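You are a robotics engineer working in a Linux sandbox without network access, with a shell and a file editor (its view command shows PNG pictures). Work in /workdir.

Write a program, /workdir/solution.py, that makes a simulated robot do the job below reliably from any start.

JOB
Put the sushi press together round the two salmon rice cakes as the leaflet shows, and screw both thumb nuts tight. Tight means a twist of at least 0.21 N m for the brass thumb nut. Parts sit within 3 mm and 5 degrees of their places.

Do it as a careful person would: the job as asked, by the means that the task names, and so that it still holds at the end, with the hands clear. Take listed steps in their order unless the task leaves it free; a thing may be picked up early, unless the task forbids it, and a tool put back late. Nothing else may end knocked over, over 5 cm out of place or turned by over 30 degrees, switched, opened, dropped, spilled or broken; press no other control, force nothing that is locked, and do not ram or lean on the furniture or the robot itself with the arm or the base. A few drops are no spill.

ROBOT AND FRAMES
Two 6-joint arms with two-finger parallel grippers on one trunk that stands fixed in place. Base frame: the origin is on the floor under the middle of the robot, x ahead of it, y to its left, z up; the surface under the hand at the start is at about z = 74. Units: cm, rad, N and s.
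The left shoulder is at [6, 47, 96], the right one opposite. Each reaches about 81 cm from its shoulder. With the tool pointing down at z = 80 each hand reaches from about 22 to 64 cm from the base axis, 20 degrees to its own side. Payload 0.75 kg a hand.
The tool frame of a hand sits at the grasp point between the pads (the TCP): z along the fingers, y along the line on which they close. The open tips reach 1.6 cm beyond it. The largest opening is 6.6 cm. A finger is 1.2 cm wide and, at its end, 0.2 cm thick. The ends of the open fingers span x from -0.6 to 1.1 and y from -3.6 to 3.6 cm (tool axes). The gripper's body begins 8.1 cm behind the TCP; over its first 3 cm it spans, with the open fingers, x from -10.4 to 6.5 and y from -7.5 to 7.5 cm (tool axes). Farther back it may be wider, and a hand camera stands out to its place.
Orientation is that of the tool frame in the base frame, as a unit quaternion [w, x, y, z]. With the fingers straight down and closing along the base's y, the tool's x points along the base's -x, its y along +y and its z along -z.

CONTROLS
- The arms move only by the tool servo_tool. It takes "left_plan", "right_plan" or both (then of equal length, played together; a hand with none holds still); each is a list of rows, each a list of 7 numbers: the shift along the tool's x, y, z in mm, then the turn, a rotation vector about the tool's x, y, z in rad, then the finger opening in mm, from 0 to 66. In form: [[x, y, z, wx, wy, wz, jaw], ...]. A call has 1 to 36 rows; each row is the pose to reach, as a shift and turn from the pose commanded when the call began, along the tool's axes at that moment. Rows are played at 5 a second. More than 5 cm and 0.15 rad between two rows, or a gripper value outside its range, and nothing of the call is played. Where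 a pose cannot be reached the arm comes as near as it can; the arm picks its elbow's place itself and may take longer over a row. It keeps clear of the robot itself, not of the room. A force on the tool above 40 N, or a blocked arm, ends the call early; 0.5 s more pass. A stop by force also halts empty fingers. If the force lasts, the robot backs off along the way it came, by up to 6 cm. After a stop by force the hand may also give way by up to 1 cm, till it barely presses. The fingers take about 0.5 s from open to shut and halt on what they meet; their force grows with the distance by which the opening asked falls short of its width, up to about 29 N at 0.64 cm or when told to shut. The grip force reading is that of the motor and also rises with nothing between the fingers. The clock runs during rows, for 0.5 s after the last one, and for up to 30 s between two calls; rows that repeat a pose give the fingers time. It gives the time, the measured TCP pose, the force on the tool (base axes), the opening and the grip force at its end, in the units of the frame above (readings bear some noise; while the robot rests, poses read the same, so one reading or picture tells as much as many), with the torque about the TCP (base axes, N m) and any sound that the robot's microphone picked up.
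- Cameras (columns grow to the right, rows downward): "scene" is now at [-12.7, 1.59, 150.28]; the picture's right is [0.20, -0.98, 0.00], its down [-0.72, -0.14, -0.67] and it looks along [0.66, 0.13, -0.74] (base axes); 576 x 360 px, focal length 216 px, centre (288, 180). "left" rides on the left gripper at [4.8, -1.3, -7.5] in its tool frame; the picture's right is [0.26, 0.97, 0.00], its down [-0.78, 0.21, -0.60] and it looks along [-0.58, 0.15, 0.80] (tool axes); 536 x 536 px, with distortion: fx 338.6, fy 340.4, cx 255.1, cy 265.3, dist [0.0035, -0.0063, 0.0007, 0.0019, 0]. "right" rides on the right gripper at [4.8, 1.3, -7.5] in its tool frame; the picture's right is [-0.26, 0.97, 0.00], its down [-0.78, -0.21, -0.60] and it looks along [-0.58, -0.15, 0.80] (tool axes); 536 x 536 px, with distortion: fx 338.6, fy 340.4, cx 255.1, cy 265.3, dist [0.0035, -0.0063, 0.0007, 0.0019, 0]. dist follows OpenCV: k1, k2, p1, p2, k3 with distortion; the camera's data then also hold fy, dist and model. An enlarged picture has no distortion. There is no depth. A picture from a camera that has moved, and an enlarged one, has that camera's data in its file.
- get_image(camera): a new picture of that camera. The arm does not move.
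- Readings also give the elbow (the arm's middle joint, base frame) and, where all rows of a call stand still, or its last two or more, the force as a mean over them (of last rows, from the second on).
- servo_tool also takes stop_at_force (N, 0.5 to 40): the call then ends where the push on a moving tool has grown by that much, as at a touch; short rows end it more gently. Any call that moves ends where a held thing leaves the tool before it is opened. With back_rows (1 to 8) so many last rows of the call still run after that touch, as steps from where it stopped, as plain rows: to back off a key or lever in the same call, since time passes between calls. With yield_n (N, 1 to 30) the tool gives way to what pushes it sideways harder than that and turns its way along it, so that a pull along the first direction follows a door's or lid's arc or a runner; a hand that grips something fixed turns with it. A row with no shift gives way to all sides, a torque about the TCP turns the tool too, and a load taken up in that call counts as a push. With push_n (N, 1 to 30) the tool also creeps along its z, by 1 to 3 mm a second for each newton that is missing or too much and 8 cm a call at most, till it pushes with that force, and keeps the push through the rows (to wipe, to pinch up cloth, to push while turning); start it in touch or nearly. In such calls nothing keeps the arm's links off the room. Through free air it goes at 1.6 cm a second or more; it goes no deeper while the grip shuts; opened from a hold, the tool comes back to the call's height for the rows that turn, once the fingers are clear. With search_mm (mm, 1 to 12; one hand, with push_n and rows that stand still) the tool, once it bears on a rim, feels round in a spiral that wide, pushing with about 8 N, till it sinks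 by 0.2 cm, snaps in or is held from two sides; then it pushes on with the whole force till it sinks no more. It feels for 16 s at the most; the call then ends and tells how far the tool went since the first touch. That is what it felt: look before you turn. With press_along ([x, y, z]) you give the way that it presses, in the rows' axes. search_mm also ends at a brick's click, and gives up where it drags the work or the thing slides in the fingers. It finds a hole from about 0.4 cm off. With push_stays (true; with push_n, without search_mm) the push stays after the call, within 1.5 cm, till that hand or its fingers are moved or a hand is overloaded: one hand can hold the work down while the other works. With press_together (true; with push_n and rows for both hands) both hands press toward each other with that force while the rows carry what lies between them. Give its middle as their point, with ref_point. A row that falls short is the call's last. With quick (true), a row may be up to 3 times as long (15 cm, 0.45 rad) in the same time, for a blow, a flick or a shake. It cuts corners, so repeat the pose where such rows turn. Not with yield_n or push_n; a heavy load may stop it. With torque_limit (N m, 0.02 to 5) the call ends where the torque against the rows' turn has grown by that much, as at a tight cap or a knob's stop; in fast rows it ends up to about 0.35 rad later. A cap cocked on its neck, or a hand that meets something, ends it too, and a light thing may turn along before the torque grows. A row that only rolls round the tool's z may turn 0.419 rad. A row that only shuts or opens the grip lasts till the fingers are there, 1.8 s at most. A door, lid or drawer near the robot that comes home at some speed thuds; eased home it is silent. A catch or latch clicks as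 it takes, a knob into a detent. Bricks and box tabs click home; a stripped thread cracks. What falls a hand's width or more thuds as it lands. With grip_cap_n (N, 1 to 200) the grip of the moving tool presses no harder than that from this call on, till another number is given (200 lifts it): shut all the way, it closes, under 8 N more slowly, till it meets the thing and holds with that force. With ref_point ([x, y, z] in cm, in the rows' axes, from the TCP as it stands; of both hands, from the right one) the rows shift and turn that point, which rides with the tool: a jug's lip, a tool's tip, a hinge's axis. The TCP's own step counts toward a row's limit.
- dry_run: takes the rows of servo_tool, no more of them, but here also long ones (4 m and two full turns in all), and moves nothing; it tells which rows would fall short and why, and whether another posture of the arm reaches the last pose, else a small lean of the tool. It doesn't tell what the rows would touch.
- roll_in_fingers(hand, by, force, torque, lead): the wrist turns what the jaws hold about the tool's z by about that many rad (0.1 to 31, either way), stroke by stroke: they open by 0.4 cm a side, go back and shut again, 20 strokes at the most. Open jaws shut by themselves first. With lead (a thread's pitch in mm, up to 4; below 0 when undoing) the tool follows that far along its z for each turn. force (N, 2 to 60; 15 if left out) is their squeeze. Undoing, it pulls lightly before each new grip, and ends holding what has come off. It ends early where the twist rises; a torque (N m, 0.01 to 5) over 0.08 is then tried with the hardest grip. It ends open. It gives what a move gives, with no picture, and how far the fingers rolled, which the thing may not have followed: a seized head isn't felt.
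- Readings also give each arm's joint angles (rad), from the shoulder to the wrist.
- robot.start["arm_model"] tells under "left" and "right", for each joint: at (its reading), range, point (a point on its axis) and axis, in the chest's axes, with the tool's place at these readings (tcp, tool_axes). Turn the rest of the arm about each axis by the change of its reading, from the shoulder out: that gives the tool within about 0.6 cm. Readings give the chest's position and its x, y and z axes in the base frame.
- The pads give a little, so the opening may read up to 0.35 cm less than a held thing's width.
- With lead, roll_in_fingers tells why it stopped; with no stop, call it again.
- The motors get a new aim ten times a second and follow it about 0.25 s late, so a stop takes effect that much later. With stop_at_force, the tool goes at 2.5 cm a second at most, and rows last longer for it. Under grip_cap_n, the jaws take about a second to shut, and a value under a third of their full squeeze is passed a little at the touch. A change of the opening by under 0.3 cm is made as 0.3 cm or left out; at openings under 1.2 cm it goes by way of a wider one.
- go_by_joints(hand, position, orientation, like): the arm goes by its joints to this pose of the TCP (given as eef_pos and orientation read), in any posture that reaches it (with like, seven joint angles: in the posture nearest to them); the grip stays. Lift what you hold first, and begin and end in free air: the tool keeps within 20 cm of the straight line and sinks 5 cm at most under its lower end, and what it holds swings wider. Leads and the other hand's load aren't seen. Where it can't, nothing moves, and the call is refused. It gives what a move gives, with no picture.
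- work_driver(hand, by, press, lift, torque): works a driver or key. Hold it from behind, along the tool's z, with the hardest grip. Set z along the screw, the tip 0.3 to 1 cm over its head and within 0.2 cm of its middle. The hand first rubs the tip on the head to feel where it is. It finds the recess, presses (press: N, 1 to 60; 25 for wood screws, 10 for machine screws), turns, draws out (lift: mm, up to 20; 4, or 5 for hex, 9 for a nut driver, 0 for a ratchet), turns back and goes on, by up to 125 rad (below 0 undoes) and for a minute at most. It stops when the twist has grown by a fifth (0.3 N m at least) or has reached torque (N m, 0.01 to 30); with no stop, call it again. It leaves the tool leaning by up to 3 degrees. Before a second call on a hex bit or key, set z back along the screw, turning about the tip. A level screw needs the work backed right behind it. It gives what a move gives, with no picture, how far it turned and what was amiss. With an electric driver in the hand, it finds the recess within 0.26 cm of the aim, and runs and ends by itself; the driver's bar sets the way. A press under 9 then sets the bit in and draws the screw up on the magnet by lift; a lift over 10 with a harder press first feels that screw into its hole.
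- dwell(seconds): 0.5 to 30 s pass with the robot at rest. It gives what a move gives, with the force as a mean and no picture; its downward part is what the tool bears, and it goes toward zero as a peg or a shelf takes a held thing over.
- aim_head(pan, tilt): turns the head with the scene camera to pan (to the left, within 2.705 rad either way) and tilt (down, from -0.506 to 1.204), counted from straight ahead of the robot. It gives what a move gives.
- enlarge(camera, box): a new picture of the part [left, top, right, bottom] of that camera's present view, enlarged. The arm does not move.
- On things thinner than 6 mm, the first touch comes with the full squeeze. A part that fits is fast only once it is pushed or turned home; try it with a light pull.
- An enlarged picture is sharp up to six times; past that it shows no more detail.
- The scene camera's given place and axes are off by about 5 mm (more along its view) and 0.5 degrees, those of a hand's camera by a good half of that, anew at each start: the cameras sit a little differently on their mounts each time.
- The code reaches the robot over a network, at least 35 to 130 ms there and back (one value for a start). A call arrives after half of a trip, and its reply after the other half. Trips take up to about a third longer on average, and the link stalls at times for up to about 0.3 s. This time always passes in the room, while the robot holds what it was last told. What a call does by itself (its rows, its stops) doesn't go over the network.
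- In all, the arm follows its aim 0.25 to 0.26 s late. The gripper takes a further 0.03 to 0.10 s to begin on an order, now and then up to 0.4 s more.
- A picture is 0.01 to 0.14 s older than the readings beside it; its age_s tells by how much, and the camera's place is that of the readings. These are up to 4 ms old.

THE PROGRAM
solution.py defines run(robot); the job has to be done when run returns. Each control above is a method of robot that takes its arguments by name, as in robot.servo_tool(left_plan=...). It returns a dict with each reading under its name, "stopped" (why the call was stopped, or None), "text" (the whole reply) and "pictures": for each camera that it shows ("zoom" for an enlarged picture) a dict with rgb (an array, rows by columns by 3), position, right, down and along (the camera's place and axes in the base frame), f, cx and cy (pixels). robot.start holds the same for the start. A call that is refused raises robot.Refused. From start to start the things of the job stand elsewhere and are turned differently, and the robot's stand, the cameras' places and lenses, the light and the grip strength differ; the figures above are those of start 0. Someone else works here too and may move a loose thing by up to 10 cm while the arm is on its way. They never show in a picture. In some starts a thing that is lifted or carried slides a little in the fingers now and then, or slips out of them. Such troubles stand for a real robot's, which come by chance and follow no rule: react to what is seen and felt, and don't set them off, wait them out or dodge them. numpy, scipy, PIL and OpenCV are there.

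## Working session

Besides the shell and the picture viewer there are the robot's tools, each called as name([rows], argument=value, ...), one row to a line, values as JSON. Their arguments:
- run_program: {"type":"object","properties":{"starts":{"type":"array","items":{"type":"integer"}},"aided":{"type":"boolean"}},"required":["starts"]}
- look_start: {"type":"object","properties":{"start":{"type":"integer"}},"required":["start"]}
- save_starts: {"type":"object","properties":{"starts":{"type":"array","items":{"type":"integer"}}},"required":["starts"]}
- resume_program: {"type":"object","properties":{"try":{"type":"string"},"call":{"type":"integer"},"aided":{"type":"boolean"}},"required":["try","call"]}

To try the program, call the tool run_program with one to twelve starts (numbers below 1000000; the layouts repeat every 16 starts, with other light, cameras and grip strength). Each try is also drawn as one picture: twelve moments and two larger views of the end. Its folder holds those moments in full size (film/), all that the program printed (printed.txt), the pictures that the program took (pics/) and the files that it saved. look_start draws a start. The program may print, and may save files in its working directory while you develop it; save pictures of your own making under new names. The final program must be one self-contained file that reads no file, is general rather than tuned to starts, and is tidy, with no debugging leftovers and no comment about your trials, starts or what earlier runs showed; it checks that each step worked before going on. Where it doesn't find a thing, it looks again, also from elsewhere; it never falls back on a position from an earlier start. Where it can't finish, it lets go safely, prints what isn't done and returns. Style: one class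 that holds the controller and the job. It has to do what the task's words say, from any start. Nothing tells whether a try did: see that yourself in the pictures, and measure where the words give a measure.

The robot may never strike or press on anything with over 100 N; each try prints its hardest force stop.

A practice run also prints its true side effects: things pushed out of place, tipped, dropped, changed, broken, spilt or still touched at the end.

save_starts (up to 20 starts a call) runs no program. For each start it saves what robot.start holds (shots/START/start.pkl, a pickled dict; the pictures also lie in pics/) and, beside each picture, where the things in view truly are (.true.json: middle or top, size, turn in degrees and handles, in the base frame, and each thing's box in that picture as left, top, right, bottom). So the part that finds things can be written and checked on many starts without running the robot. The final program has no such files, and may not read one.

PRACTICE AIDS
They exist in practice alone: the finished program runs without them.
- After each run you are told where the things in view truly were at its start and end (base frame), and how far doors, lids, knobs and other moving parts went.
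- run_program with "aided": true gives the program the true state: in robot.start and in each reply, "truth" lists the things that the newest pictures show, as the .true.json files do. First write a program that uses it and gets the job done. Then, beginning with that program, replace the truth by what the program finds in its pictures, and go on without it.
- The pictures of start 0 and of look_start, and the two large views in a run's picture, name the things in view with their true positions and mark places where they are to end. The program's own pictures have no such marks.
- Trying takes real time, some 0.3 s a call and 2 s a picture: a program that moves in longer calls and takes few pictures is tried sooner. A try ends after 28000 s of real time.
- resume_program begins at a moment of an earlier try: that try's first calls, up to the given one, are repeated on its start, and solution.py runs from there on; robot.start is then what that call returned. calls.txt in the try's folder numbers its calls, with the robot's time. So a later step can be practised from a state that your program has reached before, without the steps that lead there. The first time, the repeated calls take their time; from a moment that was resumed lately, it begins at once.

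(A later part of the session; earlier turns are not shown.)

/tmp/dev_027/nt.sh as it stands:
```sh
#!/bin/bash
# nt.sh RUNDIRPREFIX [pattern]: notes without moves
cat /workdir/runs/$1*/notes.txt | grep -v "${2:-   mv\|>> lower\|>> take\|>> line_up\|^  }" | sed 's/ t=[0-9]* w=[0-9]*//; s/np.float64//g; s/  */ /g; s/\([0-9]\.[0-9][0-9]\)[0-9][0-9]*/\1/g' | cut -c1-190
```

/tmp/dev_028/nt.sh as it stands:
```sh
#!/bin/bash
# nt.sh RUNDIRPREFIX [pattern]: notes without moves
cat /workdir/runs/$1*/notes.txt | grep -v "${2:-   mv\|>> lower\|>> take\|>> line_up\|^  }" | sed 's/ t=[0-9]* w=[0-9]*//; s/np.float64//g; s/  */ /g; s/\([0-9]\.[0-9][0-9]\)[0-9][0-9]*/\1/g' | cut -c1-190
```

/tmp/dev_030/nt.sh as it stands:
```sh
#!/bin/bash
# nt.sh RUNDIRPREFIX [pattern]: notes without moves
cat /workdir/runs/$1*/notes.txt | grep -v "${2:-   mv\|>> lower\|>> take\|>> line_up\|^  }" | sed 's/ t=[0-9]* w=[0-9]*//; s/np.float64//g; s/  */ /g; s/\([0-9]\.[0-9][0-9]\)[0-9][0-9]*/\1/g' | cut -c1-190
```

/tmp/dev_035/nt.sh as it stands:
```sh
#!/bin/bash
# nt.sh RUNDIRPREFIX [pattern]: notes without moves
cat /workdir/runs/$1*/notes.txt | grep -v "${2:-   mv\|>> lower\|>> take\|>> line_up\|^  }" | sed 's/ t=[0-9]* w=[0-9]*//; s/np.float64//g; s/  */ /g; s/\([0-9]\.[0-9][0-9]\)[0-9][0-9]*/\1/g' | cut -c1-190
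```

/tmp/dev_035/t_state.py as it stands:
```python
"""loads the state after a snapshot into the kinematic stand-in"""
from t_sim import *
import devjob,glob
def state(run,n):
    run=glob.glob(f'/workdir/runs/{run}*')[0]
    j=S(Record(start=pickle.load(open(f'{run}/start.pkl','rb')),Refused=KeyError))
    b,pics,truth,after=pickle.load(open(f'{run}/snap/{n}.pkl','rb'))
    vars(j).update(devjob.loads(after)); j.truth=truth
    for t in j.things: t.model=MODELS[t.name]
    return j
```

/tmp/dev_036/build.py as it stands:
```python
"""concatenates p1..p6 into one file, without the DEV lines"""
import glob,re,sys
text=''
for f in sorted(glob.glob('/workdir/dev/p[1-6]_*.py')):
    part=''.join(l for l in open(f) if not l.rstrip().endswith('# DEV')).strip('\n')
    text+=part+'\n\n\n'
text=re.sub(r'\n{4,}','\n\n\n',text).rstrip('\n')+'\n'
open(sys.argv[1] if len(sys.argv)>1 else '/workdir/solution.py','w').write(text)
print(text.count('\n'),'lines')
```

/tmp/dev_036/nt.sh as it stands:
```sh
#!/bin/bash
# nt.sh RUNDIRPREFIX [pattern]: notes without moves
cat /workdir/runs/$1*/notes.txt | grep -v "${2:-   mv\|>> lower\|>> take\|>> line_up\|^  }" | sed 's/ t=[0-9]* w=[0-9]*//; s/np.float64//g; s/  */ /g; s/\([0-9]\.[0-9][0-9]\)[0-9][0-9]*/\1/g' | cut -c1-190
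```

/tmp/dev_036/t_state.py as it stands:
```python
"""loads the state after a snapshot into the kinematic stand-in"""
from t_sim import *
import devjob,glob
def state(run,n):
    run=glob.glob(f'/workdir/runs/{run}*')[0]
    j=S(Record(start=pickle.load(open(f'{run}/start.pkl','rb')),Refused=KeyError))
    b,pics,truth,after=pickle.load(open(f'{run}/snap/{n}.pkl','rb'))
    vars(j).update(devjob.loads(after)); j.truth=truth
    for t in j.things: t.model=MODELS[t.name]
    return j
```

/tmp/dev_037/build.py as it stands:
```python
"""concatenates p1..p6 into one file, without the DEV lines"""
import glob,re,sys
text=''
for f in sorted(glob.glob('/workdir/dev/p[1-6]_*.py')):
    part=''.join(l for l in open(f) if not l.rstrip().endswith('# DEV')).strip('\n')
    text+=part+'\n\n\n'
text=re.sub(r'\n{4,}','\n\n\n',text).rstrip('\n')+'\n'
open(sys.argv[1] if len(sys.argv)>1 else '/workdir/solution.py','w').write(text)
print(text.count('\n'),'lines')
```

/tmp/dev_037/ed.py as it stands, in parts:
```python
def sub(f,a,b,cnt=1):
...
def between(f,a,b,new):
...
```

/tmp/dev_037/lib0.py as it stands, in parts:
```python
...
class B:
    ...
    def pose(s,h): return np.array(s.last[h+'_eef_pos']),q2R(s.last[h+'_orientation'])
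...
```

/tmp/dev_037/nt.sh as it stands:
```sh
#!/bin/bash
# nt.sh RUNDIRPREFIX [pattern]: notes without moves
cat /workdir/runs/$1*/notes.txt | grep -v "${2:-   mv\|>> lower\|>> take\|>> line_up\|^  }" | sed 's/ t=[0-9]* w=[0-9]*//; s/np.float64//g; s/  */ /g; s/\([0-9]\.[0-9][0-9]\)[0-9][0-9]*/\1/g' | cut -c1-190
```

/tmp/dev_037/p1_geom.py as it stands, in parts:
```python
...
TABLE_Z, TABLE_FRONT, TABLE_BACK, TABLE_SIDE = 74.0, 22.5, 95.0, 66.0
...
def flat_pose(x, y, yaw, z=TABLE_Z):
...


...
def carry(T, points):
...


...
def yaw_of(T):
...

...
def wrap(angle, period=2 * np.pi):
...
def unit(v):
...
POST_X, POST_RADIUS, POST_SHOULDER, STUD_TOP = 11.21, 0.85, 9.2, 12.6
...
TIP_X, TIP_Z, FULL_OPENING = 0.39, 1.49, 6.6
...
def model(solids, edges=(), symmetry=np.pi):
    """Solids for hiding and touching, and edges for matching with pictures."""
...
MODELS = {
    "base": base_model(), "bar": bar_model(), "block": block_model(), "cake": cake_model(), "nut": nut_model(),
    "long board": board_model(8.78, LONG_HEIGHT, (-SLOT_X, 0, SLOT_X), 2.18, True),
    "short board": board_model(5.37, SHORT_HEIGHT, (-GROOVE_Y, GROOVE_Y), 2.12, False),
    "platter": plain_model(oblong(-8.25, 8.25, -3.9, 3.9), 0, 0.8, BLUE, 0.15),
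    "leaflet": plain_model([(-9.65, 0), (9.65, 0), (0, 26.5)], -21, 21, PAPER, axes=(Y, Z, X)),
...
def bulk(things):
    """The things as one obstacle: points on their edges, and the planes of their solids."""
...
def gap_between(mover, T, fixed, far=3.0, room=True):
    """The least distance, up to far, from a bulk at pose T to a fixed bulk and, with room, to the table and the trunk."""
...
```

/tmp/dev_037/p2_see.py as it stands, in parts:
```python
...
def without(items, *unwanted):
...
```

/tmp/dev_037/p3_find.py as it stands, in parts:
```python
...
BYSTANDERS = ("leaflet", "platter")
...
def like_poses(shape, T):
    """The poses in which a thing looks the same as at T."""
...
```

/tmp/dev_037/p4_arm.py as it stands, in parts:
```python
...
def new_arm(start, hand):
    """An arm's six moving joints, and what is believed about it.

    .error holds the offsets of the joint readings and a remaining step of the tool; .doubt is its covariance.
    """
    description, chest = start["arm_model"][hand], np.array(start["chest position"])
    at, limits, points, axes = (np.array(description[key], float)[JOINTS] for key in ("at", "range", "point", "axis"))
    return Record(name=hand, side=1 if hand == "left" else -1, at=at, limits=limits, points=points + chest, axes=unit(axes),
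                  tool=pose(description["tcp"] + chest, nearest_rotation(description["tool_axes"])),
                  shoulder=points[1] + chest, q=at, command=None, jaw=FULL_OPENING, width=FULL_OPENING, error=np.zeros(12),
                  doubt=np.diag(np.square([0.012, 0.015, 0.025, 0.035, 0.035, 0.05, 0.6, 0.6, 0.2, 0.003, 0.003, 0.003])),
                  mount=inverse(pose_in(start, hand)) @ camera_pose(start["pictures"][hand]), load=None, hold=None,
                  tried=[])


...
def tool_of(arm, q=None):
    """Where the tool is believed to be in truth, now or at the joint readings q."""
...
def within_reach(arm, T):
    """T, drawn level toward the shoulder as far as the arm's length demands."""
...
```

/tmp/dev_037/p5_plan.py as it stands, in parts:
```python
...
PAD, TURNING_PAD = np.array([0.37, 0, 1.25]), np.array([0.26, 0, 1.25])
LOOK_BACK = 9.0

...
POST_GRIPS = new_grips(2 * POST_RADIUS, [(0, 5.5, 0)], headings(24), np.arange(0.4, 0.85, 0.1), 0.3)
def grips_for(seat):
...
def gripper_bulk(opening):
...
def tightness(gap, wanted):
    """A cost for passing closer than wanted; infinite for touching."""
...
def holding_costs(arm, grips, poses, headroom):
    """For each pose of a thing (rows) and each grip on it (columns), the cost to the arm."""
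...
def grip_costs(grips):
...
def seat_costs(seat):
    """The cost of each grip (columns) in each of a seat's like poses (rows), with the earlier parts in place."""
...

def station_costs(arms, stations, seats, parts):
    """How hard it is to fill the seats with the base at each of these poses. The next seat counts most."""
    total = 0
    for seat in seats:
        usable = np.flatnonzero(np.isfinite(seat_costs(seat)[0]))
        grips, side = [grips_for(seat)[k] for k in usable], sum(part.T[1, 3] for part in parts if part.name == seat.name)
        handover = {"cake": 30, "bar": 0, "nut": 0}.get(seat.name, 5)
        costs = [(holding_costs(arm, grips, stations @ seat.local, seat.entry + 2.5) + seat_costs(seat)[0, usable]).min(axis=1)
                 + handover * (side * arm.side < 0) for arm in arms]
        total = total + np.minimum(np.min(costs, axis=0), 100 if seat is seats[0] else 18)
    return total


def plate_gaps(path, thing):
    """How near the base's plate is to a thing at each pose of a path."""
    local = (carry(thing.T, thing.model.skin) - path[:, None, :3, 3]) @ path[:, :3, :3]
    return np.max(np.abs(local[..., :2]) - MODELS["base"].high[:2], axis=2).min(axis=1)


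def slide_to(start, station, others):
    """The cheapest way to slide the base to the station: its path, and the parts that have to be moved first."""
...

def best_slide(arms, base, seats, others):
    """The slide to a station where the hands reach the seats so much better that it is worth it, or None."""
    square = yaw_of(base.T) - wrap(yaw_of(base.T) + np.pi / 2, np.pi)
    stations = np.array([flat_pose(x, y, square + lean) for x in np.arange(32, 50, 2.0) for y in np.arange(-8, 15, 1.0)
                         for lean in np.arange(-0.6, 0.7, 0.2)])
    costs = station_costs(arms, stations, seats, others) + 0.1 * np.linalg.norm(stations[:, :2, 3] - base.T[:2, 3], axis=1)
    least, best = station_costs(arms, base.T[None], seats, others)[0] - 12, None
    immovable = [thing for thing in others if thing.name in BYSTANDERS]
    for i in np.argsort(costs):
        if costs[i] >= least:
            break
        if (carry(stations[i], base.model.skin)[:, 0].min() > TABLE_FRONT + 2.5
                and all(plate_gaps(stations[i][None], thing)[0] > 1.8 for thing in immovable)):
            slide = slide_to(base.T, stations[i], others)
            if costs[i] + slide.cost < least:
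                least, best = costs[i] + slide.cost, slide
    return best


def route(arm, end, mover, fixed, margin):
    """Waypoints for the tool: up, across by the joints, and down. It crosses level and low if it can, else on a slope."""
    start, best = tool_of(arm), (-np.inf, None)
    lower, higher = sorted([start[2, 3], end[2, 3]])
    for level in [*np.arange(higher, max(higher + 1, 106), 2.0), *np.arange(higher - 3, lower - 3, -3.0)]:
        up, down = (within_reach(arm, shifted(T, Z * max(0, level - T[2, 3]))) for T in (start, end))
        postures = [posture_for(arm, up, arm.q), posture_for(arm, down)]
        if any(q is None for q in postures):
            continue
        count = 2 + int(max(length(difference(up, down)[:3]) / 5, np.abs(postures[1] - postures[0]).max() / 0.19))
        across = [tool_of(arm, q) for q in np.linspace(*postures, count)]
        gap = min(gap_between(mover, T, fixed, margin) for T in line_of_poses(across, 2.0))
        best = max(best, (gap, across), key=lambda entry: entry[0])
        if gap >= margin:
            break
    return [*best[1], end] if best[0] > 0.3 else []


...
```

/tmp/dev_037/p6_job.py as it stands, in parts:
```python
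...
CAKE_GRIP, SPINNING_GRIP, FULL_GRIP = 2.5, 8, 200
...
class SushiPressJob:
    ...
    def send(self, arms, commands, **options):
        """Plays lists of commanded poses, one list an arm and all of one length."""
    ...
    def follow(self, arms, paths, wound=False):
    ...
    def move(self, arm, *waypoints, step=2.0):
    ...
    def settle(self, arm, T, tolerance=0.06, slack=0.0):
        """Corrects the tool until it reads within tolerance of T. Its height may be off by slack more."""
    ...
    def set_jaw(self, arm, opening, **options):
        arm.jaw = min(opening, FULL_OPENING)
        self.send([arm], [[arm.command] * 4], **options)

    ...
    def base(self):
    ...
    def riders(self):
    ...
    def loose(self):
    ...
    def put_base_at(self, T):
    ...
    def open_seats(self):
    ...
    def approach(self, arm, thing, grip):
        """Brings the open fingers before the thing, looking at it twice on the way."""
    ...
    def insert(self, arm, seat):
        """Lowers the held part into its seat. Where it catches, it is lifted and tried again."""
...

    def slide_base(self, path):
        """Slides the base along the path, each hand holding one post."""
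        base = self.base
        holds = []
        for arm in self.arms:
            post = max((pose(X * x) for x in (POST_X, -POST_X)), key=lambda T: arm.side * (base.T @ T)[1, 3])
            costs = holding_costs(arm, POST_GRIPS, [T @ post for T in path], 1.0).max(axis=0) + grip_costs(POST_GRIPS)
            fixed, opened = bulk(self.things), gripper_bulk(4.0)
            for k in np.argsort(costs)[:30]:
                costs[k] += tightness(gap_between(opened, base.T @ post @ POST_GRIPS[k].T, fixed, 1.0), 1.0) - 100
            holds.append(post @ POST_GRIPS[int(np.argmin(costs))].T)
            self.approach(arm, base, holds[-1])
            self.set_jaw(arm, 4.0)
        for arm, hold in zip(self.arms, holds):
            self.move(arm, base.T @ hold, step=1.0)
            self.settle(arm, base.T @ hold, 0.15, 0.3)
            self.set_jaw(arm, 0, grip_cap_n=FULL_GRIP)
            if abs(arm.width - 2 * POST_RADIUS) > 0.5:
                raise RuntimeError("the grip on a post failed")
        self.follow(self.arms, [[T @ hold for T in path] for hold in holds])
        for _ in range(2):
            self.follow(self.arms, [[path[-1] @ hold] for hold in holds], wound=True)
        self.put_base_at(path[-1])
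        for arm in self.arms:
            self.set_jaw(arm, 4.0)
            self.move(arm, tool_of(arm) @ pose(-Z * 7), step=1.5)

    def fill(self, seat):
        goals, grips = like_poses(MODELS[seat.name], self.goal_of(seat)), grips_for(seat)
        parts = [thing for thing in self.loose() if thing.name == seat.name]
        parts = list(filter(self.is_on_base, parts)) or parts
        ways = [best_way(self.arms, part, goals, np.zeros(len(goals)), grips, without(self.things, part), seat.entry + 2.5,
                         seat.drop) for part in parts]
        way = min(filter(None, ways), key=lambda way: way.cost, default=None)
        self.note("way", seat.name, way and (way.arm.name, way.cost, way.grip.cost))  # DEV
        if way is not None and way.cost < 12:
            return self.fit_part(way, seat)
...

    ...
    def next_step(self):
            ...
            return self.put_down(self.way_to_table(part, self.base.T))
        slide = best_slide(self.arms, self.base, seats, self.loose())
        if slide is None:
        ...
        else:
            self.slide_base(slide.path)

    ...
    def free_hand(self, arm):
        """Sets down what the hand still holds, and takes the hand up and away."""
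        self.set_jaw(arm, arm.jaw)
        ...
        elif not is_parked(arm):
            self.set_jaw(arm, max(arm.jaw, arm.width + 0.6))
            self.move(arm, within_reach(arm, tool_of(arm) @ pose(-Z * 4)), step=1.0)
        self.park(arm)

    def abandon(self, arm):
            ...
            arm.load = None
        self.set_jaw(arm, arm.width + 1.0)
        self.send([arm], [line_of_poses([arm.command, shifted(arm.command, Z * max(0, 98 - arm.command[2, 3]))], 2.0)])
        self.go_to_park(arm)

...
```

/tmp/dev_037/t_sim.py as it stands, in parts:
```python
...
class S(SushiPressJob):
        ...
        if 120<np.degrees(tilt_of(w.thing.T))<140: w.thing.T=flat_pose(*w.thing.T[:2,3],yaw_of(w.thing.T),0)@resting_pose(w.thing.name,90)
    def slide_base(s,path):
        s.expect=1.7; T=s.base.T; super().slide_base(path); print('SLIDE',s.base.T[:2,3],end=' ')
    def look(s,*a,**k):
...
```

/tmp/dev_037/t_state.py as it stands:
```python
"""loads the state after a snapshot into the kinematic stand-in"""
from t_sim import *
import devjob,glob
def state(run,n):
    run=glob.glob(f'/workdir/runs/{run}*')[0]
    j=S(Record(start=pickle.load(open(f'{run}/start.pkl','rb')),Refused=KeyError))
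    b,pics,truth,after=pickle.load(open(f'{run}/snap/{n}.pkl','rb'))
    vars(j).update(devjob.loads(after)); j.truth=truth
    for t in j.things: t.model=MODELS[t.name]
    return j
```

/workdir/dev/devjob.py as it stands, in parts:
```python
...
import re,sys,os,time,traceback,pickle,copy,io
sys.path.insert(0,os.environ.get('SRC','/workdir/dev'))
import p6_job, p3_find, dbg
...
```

```bash
cd /workdir; dev/nt.sh 042_start472 | grep ">>\|TROUBLE\|way\|relay\|scan\|grip" | tail -75 | cut -c1-150; tail -30 runs/042_start472/printed.txt | cut -c1-220
```

```text
[686] way bar ('left', (2.01), (0.44))
[686] >> fit_part bar
[697] grip left 2.9
[698] grip left 2.9
[761] scan 15 ca0.00 ca0.00 []
[761] way nut None
[761] relay ('right', (3.10), array([32., 8., 74.]))
[761] >> put_down 
[771] grip right 2.7
[772] grip right 2.7
[802] scan 15 ca0.00 ca0.00 []
[802] way nut ('left', (0.00), 0.0)
[802] >> fit_part nut
[813] grip left 2.7
[814] grip left 2.7
[850] scan 15 ca0.00 ca0.00 []
[850] >> screw_down nut
[865] grip left 2.81
[866] grip left 2.79
[876] grip left 2.76
[877] grip left 2.76
[890] grip left 2.74
[891] grip left 2.74
[902] grip left 2.76
[903] grip left 2.76
[914] grip left 2.76
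[915] grip left 2.76
[929] grip left 2.76
[930] grip left 2.76
[943] grip left 2.76
[944] grip left 2.76
[954] grip left 2.76
[955] grip left 2.76
[956] grip left 2.7
[985] grip left 2.94
[986] grip left 2.94
[987] grip left 2.89
[1008] scan 15 ca0.00 ca0.00 lo0.67 nu0.83 []
[1008] >> slide_base 
[1020] grip left 2.46
[1020] TROUBLE the grip on a post failed ['slide_base']
[1020] >> free_hand right
[1025] >> free_hand left
[1026] grip left 2.43
[1034] scan 15 ba0.44 ba0.08 ca0.00 ca0.00 bl0.50 bl0.27 lo0.27 lo0.00 sh0.20 sh0.40 sh0.08 nu0.00 []
[1034] way nut None
[1034] relay ('right', (5.00), array([40., 8., 74.]))
[1034] >> put_down 
[1042] grip right 2.7
[1043] grip right 2.7
[1073] TROUBLE the base is not to be seen ['take_stock', 'scan', 'find_base_again']
[1073] >> free_hand right
[1074] >> free_hand left
[1079] >> search base False
[1079] >> search long board False
[1084] >> search cake False
[1084] >> search short board False
[1089] >> search block False
[1094] >> search nut False
[1094] >> search base True
[1124] TROUBLE a base is not to be found ['take_stock']
[1124] >> free_hand left
[1125] >> free_hand right
[1130] >> search base False
[1130] >> search long board False
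[1135] >> search cake False
[1135] >> search short board False
[1140] >> search block False
[1145] >> search nut False
[1145] >> search base True
[1175] TROUBLE a base is not to be found ['take_stock']
[1175] >> free_hand left
[1176] >> free_hand right
[1177] >> free_hand left
[1178] >> free_hand right
Trouble: the grip on a post failed.
Trouble: the base is not to be seen.
Trouble: a base is not to be found.
Trouble: a base is not to be found.
Not done: fitting a long board, fitting a long board, fitting a cake, fitting a cake, fitting a short board, fitting a short board, fitting a short board, fitting a block, fitting a block, fitting a bar, fitting a nut, f
```

View /workdir/runs/042_start472/film.png

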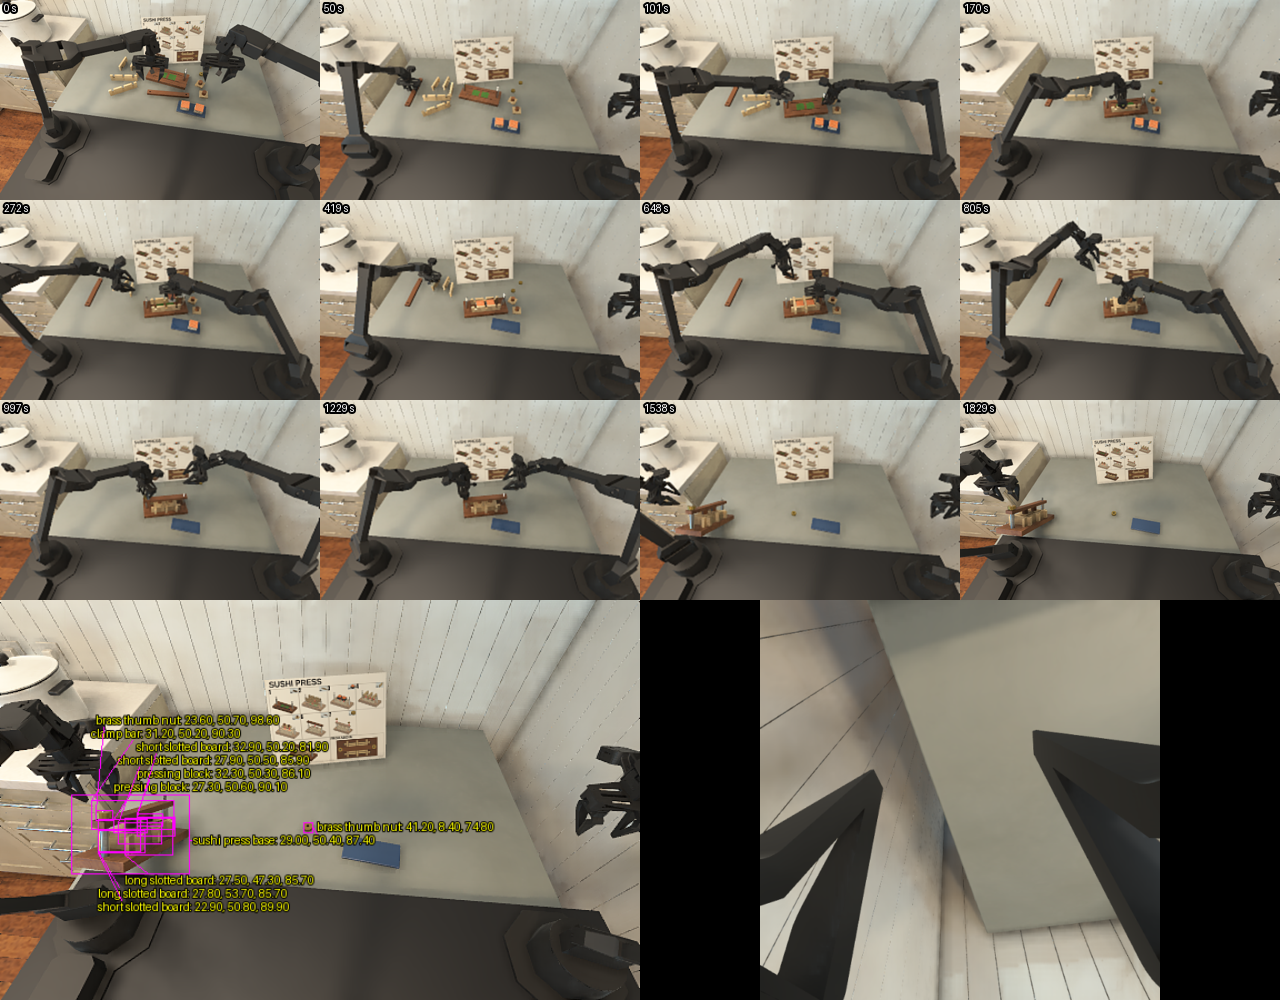

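```bash
cd /workdir; cat > dev/t_late.py <<'E'
from t_state import *
for n in (47,77,761,1008):
    j=state('042_start472',n); b=j.base
    print(n,'base',b.T[:2,3],np.degrees(yaw_of(b.T)).round(0),[ (s.name[:2],[round(float((holding_costs(a,grips_for(s),like_poses(MODELS[s.name],b.T@s.local),s.entry+2.5)+seat_costs(s)).min()),1) for a in j.arms]) for s in j.open_seats()])
    sl=best_slide(j.arms,b,j.open_seats(),j.loose())
    if sl: print('  slide to',sl.path[-1][:2,3],np.degrees(yaw_of(sl.path[-1])).round(0),sl.cost,[t.name for t in sl.blockers])
    print('  ',[(t.name[:3],t.T[:2,3].round(0)) for t in j.loose()])
E
dev/py dev/t_late.py; dev/py dev/t_sim.py 8 2>&1 | cut -c1-1500
```

```text
47 base [56.23  5.9 ] 79.0 [('lo', [4.2, inf]), ('lo', [inf, inf]), ('ca', [7.0, inf]), ('ca', [4.1, inf]), ('sh', [2.6, inf]), ('sh', [1.4, inf]), ('sh', [4.8, inf]), ('bl', [2.3, 5.0]), ('bl', [1.5, inf]), ('ba', [inf, inf]), ('nu', [inf, inf]), ('nu', [inf, inf])]
  slide to [46.  2.] 101.0 0 []
   [('lea', array([81.,  5.])), ('bar', array([56., 52.])), ('cak', array([34., -7.])), ('cak', array([ 33., -15.])), ('pla', array([ 34., -11.])), ('blo', array([ 54., -16.])), ('blo', array([ 45., -18.])), ('lon', array([41., 32.])), ('lon', array([50., 34.])), ('sho', array([65., 31.])), ('sho', array([63., 39.])), ('sho', array([59., 26.])), ('nut', array([ 62., -17.])), ('nut', array([ 71., -23.]))]
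77 base [45.92  2.03] 102.0 [('lo', [0.6, 2.0]), ('lo', [1.5, inf]), ('ca', [inf, 2.4]), ('ca', [2.5, inf]), ('sh', [3.1, 2.6]), ('sh', [0.5, 5.7]), ('sh', [inf, 1.0]), ('bl', [1.3, 1.0]), ('bl', [0.4, 2.0]), ('ba', [1.3, 4.4]), ('nu', [0.0, inf]), ('nu', [inf, 4.5])]
   [('lea', array([81.,  5.])), ('bar', array([56., 52.])), ('cak', array([34., -7.])), ('cak', array([ 33., -15.])), ('pla', array([ 34., -11.])), ('blo', array([ 54., -16.])), ('blo', array([ 45., -18.])), ('lon', array([41., 32.])), ('lon', array([50., 34.])), ('sho', array([65., 31.])), ('sho', array([63., 39.])), ('sho', array([59., 26.])), ('nut', array([ 62., -17.])), ('nut', array([ 71., -23.]))]
761 base [45.84  2.2 ] 102.0 [('nu', [0.0, inf]), ('nu', [inf, 4.5])]
   [('lea', array([81.,  5.])), ('pla', array([ 34., -11.])), ('nut', array([ 62., -17.])), ('nut', array([ 71., -23.]))]
1008 base [45.82  2.41] 102.0 [('nu', [inf, inf])]
  slide to [48. -4.] 79.0 0 []
   [('lea', array([81.,  5.])), ('pla', array([ 34., -11.])), ('nut', array([ 71., -23.]))]

 8 [bar l c=2.0 0->0 w3.0+1.8 tool 11->11] SLIDE [42.  7.] lon l 0.1+1.8; lon l 0.4+1.8; cak l 2.8+1.8; cak r 5.0+1.8; SLIDE [32. 14.] sho l 0.6+1.8; sho l 0.9+1.8; sho l 1.5+1.8; blo r 5.8+1.8; blo r 2.5+1.8; bar l 0.0+1.8; [nut r c=3.3 0->0 w2.9+1.8 tool 34->34] nut l 0.3+1.8; [nut r c=5.2 0->0 w2.9+1.8 tool 40->40] nut l 0.3+1.8; rows 2645 jump 0.14 time 21.2
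```

```bash
cd /workdir; cat dev/ed.py; sed -n 1,75p dev/p1_geom.py; grep -n "def gap_between" -A22 dev/p1_geom.py; grep -n "def bulk" -A14 dev/p1_geom.py; grep -n "^[A-Z_, ]* = " dev/p1_geom.py
```

```text
def sub(f,a,b,cnt=1):
    s=open(f).read(); assert a in s,(f,a); open(f,'w').write(s.replace(a,b,cnt))
def between(f,a,b,new):
    s=open(f).read(); i=s.index(a); j=s.index(b,i) if b else len(s); open(f,'w').write(s[:i]+new+s[j:])
"""Assembles the sushi press with two arms.

Every part has a small 3-D model. The head camera finds the parts, and the hand cameras refine their
poses by fitting the models' edges to the pictures. One hand carries a part while the other watches it,
so that each part is lined up by what is seen and not by the joint readings. Units: cm, rad, N.
"""
from functools import lru_cache
from itertools import combinations, product
from types import SimpleNamespace as Record

import cv2
import numpy as np
from scipy.spatial import ConvexHull
from scipy.spatial.transform import Rotation

# ---------------------------------------------------------------- poses

TABLE_Z, TABLE_FRONT, TABLE_BACK, TABLE_SIDE = 74.0, 22.5, 95.0, 66.0
TRUNK_TOP, TRUNK_FRONT = 90.0, 18.0
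X, Y, Z = np.eye(3)


def turn(rotvec):
    return cv2.Rodrigues(np.asarray(rotvec, float))[0]


def rotvec_of(R):
    return Rotation.from_matrix(R[:3, :3]).as_rotvec()


def pose(p=(0, 0, 0), R=None):
    T = np.eye(4)
    T[:3, 3] = p
    if R is not None:
        T[:3, :3] = R
    return T


def flat_pose(x, y, yaw, z=TABLE_Z):
    return pose((x, y, z), turn(Z * yaw))


def inverse(T):
    return pose(-T[:3, :3].T @ T[:3, 3], T[:3, :3].T)


def carry(T, points):
    return np.asarray(points) @ T[:3, :3].T + T[:3, 3]


def shifted(T, shift):
    return pose(T[:3, 3] + shift, T[:3, :3])


def nudged(T, step, pivot=None):
    """T turned about pivot (else its origin) by step[3:] and shifted by step[:3], in world axes."""
    R, pivot = turn(step[3:]), T[:3, 3] if pivot is None else pivot
    return pose(pivot + R @ (T[:3, 3] - pivot) + step[:3], R @ T[:3, :3])


def difference(A, B):
    """The step that nudged() needs to bring B to A."""
    return np.r_[A[:3, 3] - B[:3, 3], rotvec_of(A[:3, :3] @ B[:3, :3].T)]


def line_of_poses(waypoints, step, swing=0.1):
    """Poses along straight lines between the waypoints, the first one left out."""
    poses = []
    for A, B in zip(waypoints, waypoints[1:]):
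        whole = difference(B, A)
        count = int(np.ceil(max(length(whole[:3]) / step, length(whole[3:]) / swing) - 1e-6))
        poses += [nudged(A, whole * (i + 1) / count) for i in range(count)]
    return poses or [waypoints[-1]]


325:def gap_between(mover, T, fixed, far=3.0, room=True):
326-    """The least distance, up to far, from a bulk at pose T to a fixed bulk and, with room, to the table and the trunk."""
327-    points = carry(T, mover.points)
328-    gap = min(gap_to_points(fixed, points, far), gap_to_points(mover, carry(inverse(T), fixed.points), far))
329-    return min(gap, gap_to_room(points[:, 0], points[:, 2])) if room else gap
299:def bulk(things):
300-    """The things as one obstacle: points on their edges, and the planes of their solids."""
301-    planes = []
302-    for thing in things:
303-        normals = thing.model.planes[..., :3] @ thing.T[:3, :3].T
304-        planes.append(np.dstack([normals, thing.model.planes[..., 3] + normals @ thing.T[:3, 3]]))
305-    corners = [carry(thing.T, solid.corners) for thing in things for solid in thing.model.solids]
306-    return Record(points=np.concatenate([carry(thing.T, thing.model.skin) for thing in things]),
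307-                  planes=np.concatenate(planes), low=np.array([c.min(axis=0) for c in corners]),
308-                  high=np.array([c.max(axis=0) for c in corners]))
309-
310-
311-def gap_to_points(body, points, far):
312-    gap = far
313-    points = points[np.all((points > body.low.min(axis=0) - far) & (points < body.high.max(axis=0) + far), axis=1)]
18:TABLE_Z, TABLE_FRONT, TABLE_BACK, TABLE_SIDE = 74.0, 22.5, 95.0, 66.0
19:TRUNK_TOP, TRUNK_FRONT = 90.0, 18.0
20:X, Y, Z = np.eye(3)
32:    T = np.eye(4)
99:GREY, PINE, CHERRY, LEAF, SALMON, BLUE, BRASS, BLACK, PAPER, STEEL, RICE = range(11)
100:CORNER, MARK, BARREL = range(3)
101:MOST_PLANES = 14
103:BASE_TOP, GROOVE_Y, GROOVE_FLOOR, LEAF_X = 2.35, 3.2, 1.75, 3.2
104:POST_X, POST_RADIUS, POST_SHOULDER, STUD_TOP = 11.21, 0.85, 9.2, 12.6
105:SLOT_X, BOARD_THICKNESS, LONG_HEIGHT, SHORT_HEIGHT = 6.41, 1.21, 4.79, 4.18
106:CAKE_SIDE, CAKE_HEIGHT, KNOB_RADIUS, BAR_WIDTH, BAR_HEIGHT = 4.72, 3.2, 1.29, 3.0, 1.58
107:NUT_RADIUS, NUT_HEIGHT, NUT_BOSS, NUT_SEAT, THREAD_LENGTH, THREAD_PITCH = 1.46, 1.6, 0.37, 10.93, 0.77, 0.125
108:TIP_X, TIP_Z, FULL_OPENING = 0.39, 1.49, 6.6
276:MODELS = {
```

```bash
cd /workdir; cat > /tmp/e1.py <<'E'
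import sys; sys.path.insert(0,'/workdir/dev')
from ed import *
P='/workdir/dev/p5_plan.py'; J='/workdir/dev/p6_job.py'
between(P,'def station_costs(','def plate_gaps(','''def station_costs(arms, stations, seats, parts):
    """How hard it is to fill the seats with the base at each of these poses.

    The next seat counts most. The later ones have to be within reach with 1 cm to spare.
    """
    total = 0
    for seat in seats:
        usable = np.flatnonzero(np.isfinite(seat_costs(seat)[0]))
        grips, side = [grips_for(seat)[k] for k in usable], sum(part.T[1, 3] for part in parts if part.name == seat.name)
        handover, costs = {"cake": 30, "bar": 0, "nut": 0}.get(seat.name, 5), []
        for arm in arms:
            goals = stations @ seat.local
            goals[:, :2, 3] += unit(goals[:, :2, 3] - arm.shoulder[:2]) * (seat is not seats[0])
            seating = holding_costs(arm, grips, goals, seat.entry + 2.5) + seat_costs(seat)[0, usable]
            costs.append(seating.min(axis=1) + handover * (side * arm.side < 0))
        total = total + np.minimum(np.min(costs, axis=0), 100 if seat is seats[0] else 18)
    return total


''')
sub(P,'def best_slide(','''def post_hold(arm, base, path, others):
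    """The best grip, in the base's frame, by which the arm can lead the post on its side along the path, or None."""
    post = max((pose(X * x) for x in (POST_X, -POST_X)), key=lambda T: arm.side * (base.T @ T)[1, 3])
    costs = holding_costs(arm, POST_GRIPS, [T @ post for T in path], 1.0).max(axis=0) + grip_costs(POST_GRIPS)
    checks = [(gripper_bulk(POST_OPENING), bulk(others + [base])), (gripper_bulk(2 * POST_RADIUS), bulk(others))]
    least, best = np.inf, None
    for k in np.argsort(costs):
        if costs[k] >= least:
            break
        hold = post @ POST_GRIPS[k].T
        cost = costs[k] + tightness(min(gap_between(gripper, base.T @ hold, fixed, 1.0) for gripper, fixed in checks), 1.0)
        if cost < least:
            least, best = cost, hold
    return best


def best_slide(''')
sub(P,'LOOK_BACK = 9.0','LOOK_BACK, POST_OPENING = 9.0, 4.0')
E
dev/py /tmp/e1.py; cat > dev/t_late.py <<'E'
from t_state import *
for n in (47,77,172,328,686,761,1008):
    j=state('042_start472',n); b=j.base
    print(n,'base',b.T[:2,3],np.degrees(yaw_of(b.T)).round(0),len(j.open_seats()))
    sl=best_slide(j.arms,b,j.open_seats(),j.loose())
    if sl:
        hs=[post_hold(a,b,sl.path,without(j.things,b)) for a in j.arms]
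        print('  slide to',sl.path[-1][:2,3],np.degrees(yaw_of(sl.path[-1])).round(0),sl.cost,[t.name for t in sl.blockers],[None if h is None else (b.T@h)[:3,2] for h in hs])
E
dev/py dev/t_late.py
```

```text
47 base [56.23  5.9 ] 79.0 12
  slide to [46.  1.] 101.0 6 ['block'] [array([ 0.29, -0.26, -0.92]), array([ 0.32,  0.36, -0.88])]
77 base [45.92  2.03] 102.0 12
  slide to [44.  4.] 124.0 0 [] [array([ 0.33, -0.21, -0.92]), array([ 0.35,  0.18, -0.92])]
172 base [45.93  2.04] 102.0 10
  slide to [44.  4.] 124.0 0 [] [array([-0.02, -0.39, -0.92]), array([ 0.38,  0.08, -0.92])]
328 base [45.93  2.05] 102.0 8
  slide to [40. 14.] 56.0 0 [] [array([ 0.35,  0.18, -0.92]), array([ 0.15,  0.46, -0.88])]
686 base [45.86  2.19] 102.0 3
  slide to [40. 14.] 56.0 0 [] [array([ 0.18, -0.35, -0.92]), array([ 0.15,  0.46, -0.88])]
761 base [45.84  2.2 ] 102.0 2
  slide to [40. 14.] 56.0 0 [] [None, None]
1008 base [45.82  2.41] 102.0 1
  slide to [48. -4.] 79.0 0 [] [None, None]
```

```bash
cd /workdir; cat > /tmp/e2.py <<'E'
import sys; sys.path.insert(0,'/workdir/dev')
from ed import *
P='/workdir/dev/p5_plan.py'; J='/workdir/dev/p6_job.py'
sub(P,'''    The next seat counts most. The later ones have to be within reach with 1 cm to spare.
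''','''    The later seats have to be within reach with 1 cm to spare. They count less than the next one while the base can
    still be slid for them, which the bar prevents.
''')
sub(P,'100 if seat is seats[0] else 18)','100 if seat is seats[0] or seats[0].name == "bar" else 18)')
between(P,'def best_slide(','def route(','''def best_slide(arms, base, seats, loose, riders):
    """The slide to a station where the hands reach the seats so much better that it is worth it, or None."""
    square = yaw_of(base.T) - wrap(yaw_of(base.T) + np.pi / 2, np.pi)
    stations = np.array([flat_pose(x, y, square + lean) for x in np.arange(32, 50, 2.0) for y in np.arange(-8, 15, 1.0)
                         for lean in np.arange(-0.6, 0.7, 0.2)])
    costs = station_costs(arms, stations, seats, loose) + 0.1 * np.linalg.norm(stations[:, :2, 3] - base.T[:2, 3], axis=1)
    least, best = station_costs(arms, base.T[None], seats, loose)[0] - 12, None
    immovable = [thing for thing in loose if thing.name in BYSTANDERS]
    for i in np.argsort(costs):
        if costs[i] >= least:
            break
        if (carry(stations[i], base.model.skin)[:, 0].min() > TABLE_FRONT + 2.5
                and all(plate_gaps(stations[i][None], thing)[0] > 1.8 for thing in immovable)):
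            slide = slide_to(base.T, stations[i], loose)
            if costs[i] + slide.cost < least:
                least, best = costs[i] + slide.cost, slide
    if best is None:
        return None
    best.holds = [post_hold(arm, base, best.path, without(loose, *best.blockers) + riders) for arm in arms]
    return best if all(hold is not None for hold in best.holds) else None


''')
between(J,'    def slide_base(','    def fill(','''    def slide_base(self, path, holds):
        """Slides the base along the path, each hand holding one post."""
        base = self.base
        for arm, hold in zip(self.arms, holds):
            self.approach(arm, base, hold)
            self.set_jaw(arm, POST_OPENING)
        for arm, hold in zip(self.arms, holds):
            self.move(arm, base.T @ hold, step=1.0)
            self.settle(arm, base.T @ hold, 0.15, 0.3)
            self.set_jaw(arm, 0, grip_cap_n=FULL_GRIP)
            if abs(arm.width - 2 * POST_RADIUS) > 0.5:
                raise RuntimeError("the grip on a post failed")
        self.follow(self.arms, [[T @ hold for T in path] for hold in holds])
        for _ in range(2):
            self.follow(self.arms, [[path[-1] @ hold] for hold in holds], wound=True)
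        self.put_base_at(path[-1])
        for arm in self.arms:
            self.set_jaw(arm, POST_OPENING)
            self.move(arm, tool_of(arm) @ pose(-Z * 7), step=1.5)

''')
sub(J,'best_slide(self.arms, self.base, seats, self.loose())','best_slide(self.arms, self.base, seats, self.loose(), self.riders())')
sub(J,'self.slide_base(slide.path)','self.slide_base(slide.path, slide.holds)')
sub(J,'''        arm.jaw = min(opening, FULL_OPENING)
        self.send(''','''        arm.jaw, arm.opened = min(opening, FULL_OPENING), opening or arm.opened
        self.send(''')
sub(J,'''            self.set_jaw(arm, max(arm.jaw, arm.width + 0.6))
            self.move(arm, within_reach(arm, tool_of(arm) @ pose(-Z * 4)), step=1.0)
''','''            self.set_jaw(arm, max(arm.jaw or arm.opened, arm.width + 0.6))
            self.move(arm, within_reach(arm, tool_of(arm) @ pose(-Z * 6)), step=1.0)
''')
sub(J,'''"""Sets down what the hand still holds, and takes the hand up and away."""''','''"""Sets down what the hand still holds, or opens it as wide as it came in, and takes it up and away."""''')
sub(J,'self.set_jaw(arm, arm.width + 1.0)\n        self.send','self.set_jaw(arm, arm.width + 1.5)\n        self.send')
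sub('/workdir/dev/p4_arm.py','''q=at, command=None, jaw=FULL_OPENING, width=FULL_OPENING, error=np.zeros(12),
''','''q=at, command=None, jaw=FULL_OPENING, opened=FULL_OPENING, width=FULL_OPENING,
''')
sub('/workdir/dev/p4_arm.py','''load=None, hold=None,
                  tried=[])''','''load=None, hold=None,
                  error=np.zeros(12), tried=[])''')
sub('/workdir/dev/t_sim.py','def slide_base(s,path):','def slide_base(s,path,holds):')
sub('/workdir/dev/t_sim.py',"super().slide_base(path); print('SLIDE',s.base.T[:2,3],end=' ')","super().slide_base(path,holds); print('SLIDE',s.base.T[:2,3],int(np.degrees(yaw_of(s.base.T))),end=' ')")
E
dev/py /tmp/e2.py; (dev/py dev/t_sim.py 0 1 2 3 4 5 6 7 > /tmp/sim_a.txt 2>&1 &  dev/py dev/t_sim.py 8 9 10 11 12 13 14 15 > /tmp/sim_b.txt 2>&1; wait); cat /tmp/sim_a.txt /tmp/sim_b.txt | sed 's/+1\.8//g; s/ 0->0//g; s/ w[0-9.]* tool [-0-9>]*//g' | cut -c1-520
```

```text
 0 [bar l c=1.7] SLIDE [32.  1.] -90 lon l 0.6; lon l 0.7; cak r 1.6; cak r 1.0; sho l 0.5; sho l 2.2; sho l 0.7; blo r 0.7; blo r 0.9; bar l 0.1; [nut r c=1.5] nut r 0.0; [nut r c=3.6] nut l 1.8; rows 2491 jump 0.15 time 21.6

 1 [bar l c=1.6] SLIDE [34.  6.] -78 lon l 0.0; lon l 0.1; cak r 4.7; cak r 2.0; sho l 0.2; sho l 1.2; sho l 0.4; blo r 1.5; blo r 0.7; bar l 0.0; [nut r c=3.4] nut r 0.2; [nut r c=8.5] nut l 1.7; rows 2436 jump 0.18 time 20.1

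 2 [bar l c=2.0] SLIDE [32.  4.] -90 lon l 0.2; lon l 0.3; cak r 3.7; cak r 1.3; sho l 0.9; sho l 1.0; sho l 2.8; blo r 1.1; blo r 0.2; bar l 0.0; [nut r c=0.6] nut r 0.0; [nut r c=3.8] nut l 1.8; rows 2481 jump 0.18 time 20.3

 3 [bar l c=2.2] SLIDE [32.  2.] -90 lon l 0.2; lon l 0.7; cak r 2.3; cak r 1.1; sho l 0.3; sho l 1.7; sho l 2.3; blo r 0.9; blo r 0.1; bar l 0.1; [nut r c=1.3] nut r 0.1; [nut r c=3.7] nut l 1.8; rows 2485 jump 0.16 time 19.3

 4 [bar l c=1.4 w3.0 tool] SLIDE [32.  1.] -90 lon l 0.3; lon l 0.2; cak r 1.6; cak r 1.0; sho l 0.5; sho l 2.3; sho l 1.8; blo r 0.6; blo r 0.9; bar l 0.1; [nut r c=1.8] nut r 0.0; [nut r c=4.2] nut l 0.3; rows 2485 jump 0.15 time 21.2

 5 [bar l c=1.4 w3.0 tool] SLIDE [32.  1.] -90 lon l 0.8; lon l 0.5; cak r 1.6; cak r 1.0; sho l 0.9; sho l 2.7; sho l 2.7; blo r 0.6; blo r 1.0; bar l 0.2; [nut r c=1.8] nut r 0.1; [nut r c=4.2] nut l 0.3; rows 2495 jump 0.17 time 20.4

 6 [bar l c=1.4] SLIDE [34.  7.] -78 lon l 0.1; lon l 0.2; cak r 7.2; cak r 2.8; sho l 0.9; sho l 1.3; sho l 1.6; blo r 2.0; blo r 0.9; bar l 0.0; [nut r c=0.8] nut r 0.4; [nut r c=5.9] nut l 1.7; rows 2433 jump 0.16 time 19.5

 7 [bar l c=1.6] SLIDE [32.  4.] -90 lon l 0.3; lon l 0.6; cak r 3.9; cak r 1.4; sho l 0.2; sho l 1.6; sho l 5.1; blo r 1.1; blo r 0.4; bar l 0.0; [nut r c=1.3] nut r 0.1; [nut r c=3.9] nut l 0.3; rows 2490 jump 0.18 time 19.8

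 8 [bar l c=2.0] SLIDE [42.  7.] -55 lon l 0.1; lon l 0.4; cak l 2.8; cak r 5.0; SLIDE [32. 14.] -90 sho l 0.6; sho l 0.9; sho l 1.5; blo r 5.8; blo r 2.5; bar l 0.0; [nut r c=3.3] nut l 0.3; [nut r c=5.2] nut l 0.3; rows 2645 jump 0.14 time 22.3

 9 [bar l c=1.5] SLIDE [32.  1.] -90 lon l 0.3; lon l 0.2; cak r 1.6; cak r 1.0; sho l 0.3; sho l 2.4; sho l 3.1; blo r 0.6; blo r 0.1; bar l 0.1; [nut r c=1.9] nut r 0.1; [nut r c=5.1] nut l 0.3; rows 2459 jump 0.18 time 19.7

 10 [bar l c=1.4 w3.0 tool] SLIDE [32.  4.] -90 lon l 0.4; lon l 0.6; cak r 4.3; cak r 1.3; sho l 0.3; sho l 1.0; sho l 1.9; blo r 1.2; blo r 0.2; bar l 0.0; [nut r c=2.7] nut r 0.1; [nut r c=5.9] nut l 0.3; rows 2451 jump 0.16 time 20.3

 11 [bar l c=1.6] SLIDE [32.  1.] -90 lon l 0.2; lon l 0.8; cak r 1.6; cak r 1.0; sho l 0.4; sho l 2.2; sho l 1.0; blo r 0.6; blo r 0.4; bar l 0.1; [nut r c=2.3] nut r 0.1; [nut r c=5.2] nut l 0.3; rows 2501 jump 0.19 time 20.6

 12 [bar l c=1.6] SLIDE [32.  5.] -90 lon l 0.3; lon l 0.4; cak r 5.2; cak r 1.6; sho l 0.5; sho l 0.9; sho l 1.8; blo r 1.2; blo r 0.4; bar l 0.0; [nut r c=1.1] nut r 0.1; [nut r c=4.8] nut l 0.3; rows 2487 jump 0.18 time 19.3

 13 [bar l c=1.5 w3.0 tool] SLIDE [32.  1.] -90 lon l 0.2; lon l 0.1; cak r 1.7; cak r 1.0; sho l 0.3; sho l 2.2; sho l 0.9; blo r 0.6; blo r 0.3; bar l 0.1; [nut r c=0.9] nut r 0.1; [nut r c=4.1] nut l 0.3; rows 2469 jump 0.15 time 19.8

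 14 [bar r c=2.0] SLIDE [32. -0.] -90 lon l 0.4; lon l 0.5; cak r 1.1; cak r 1.0; sho l 0.4; sho l 2.8; sho l 1.0; blo r 0.5; blo r 0.4; bar r 0.2; [nut r c=1.0] nut r 0.1; [nut r c=3.7] nut l 1.8; rows 2466 jump 0.15 time 20.6

 15 [bar r c=2.4] SLIDE [32.  1.] -90 lon l 0.4; lon l 0.7; cak r 1.6; cak r 1.0; sho l 0.3; sho l 2.2; sho l 3.2; blo r 0.6; blo r 0.7; bar r 0.2; [nut r c=1.0] nut r 0.1; [nut r c=3.8] nut l 0.3; rows 2490 jump 0.16 time 21.0
```

```bash
cd /workdir; cat > /tmp/e3.py <<'E'
import sys; sys.path.insert(0,'/workdir/dev')
from ed import *
J='/workdir/dev/p6_job.py'
sub(J,'''            self.set_jaw(arm, max(arm.jaw or arm.opened, arm.width + 0.6))
            self.move(arm, within_reach(arm, tool_of(arm) @ pose(-Z * 6)), step=1.0)
''','''            caught = arm.jaw == 0 and arm.width > 0.5
            self.set_jaw(arm, max(arm.opened if caught else arm.jaw, arm.width + 0.6))
            self.move(arm, within_reach(arm, tool_of(arm) @ pose(-Z * 4)), step=1.0)
''')
sub(J,'''"""Sets down what the hand still holds, or opens it as wide as it came in, and takes it up and away."""''','''"""Sets down what the hand still holds, lets go of what it has caught by mistake, and takes it up and away."""''')
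E
dev/py /tmp/e3.py
rm -rf /tmp/dev_043; cp -r dev /tmp/dev_043; dev/py dev/build.py; dev/py dev/build.py /tmp/built_043.py; wc -l solution.py; awk 'length>130' solution.py | head; grep -n "DEV\|DEBUG\|note(" solution.py | head; dev/py -m pyflakes solution.py 2>&1 | head
```

```text
2059 lines
2059 lines
2059 solution.py
python3.13: No module named pyflakes
```

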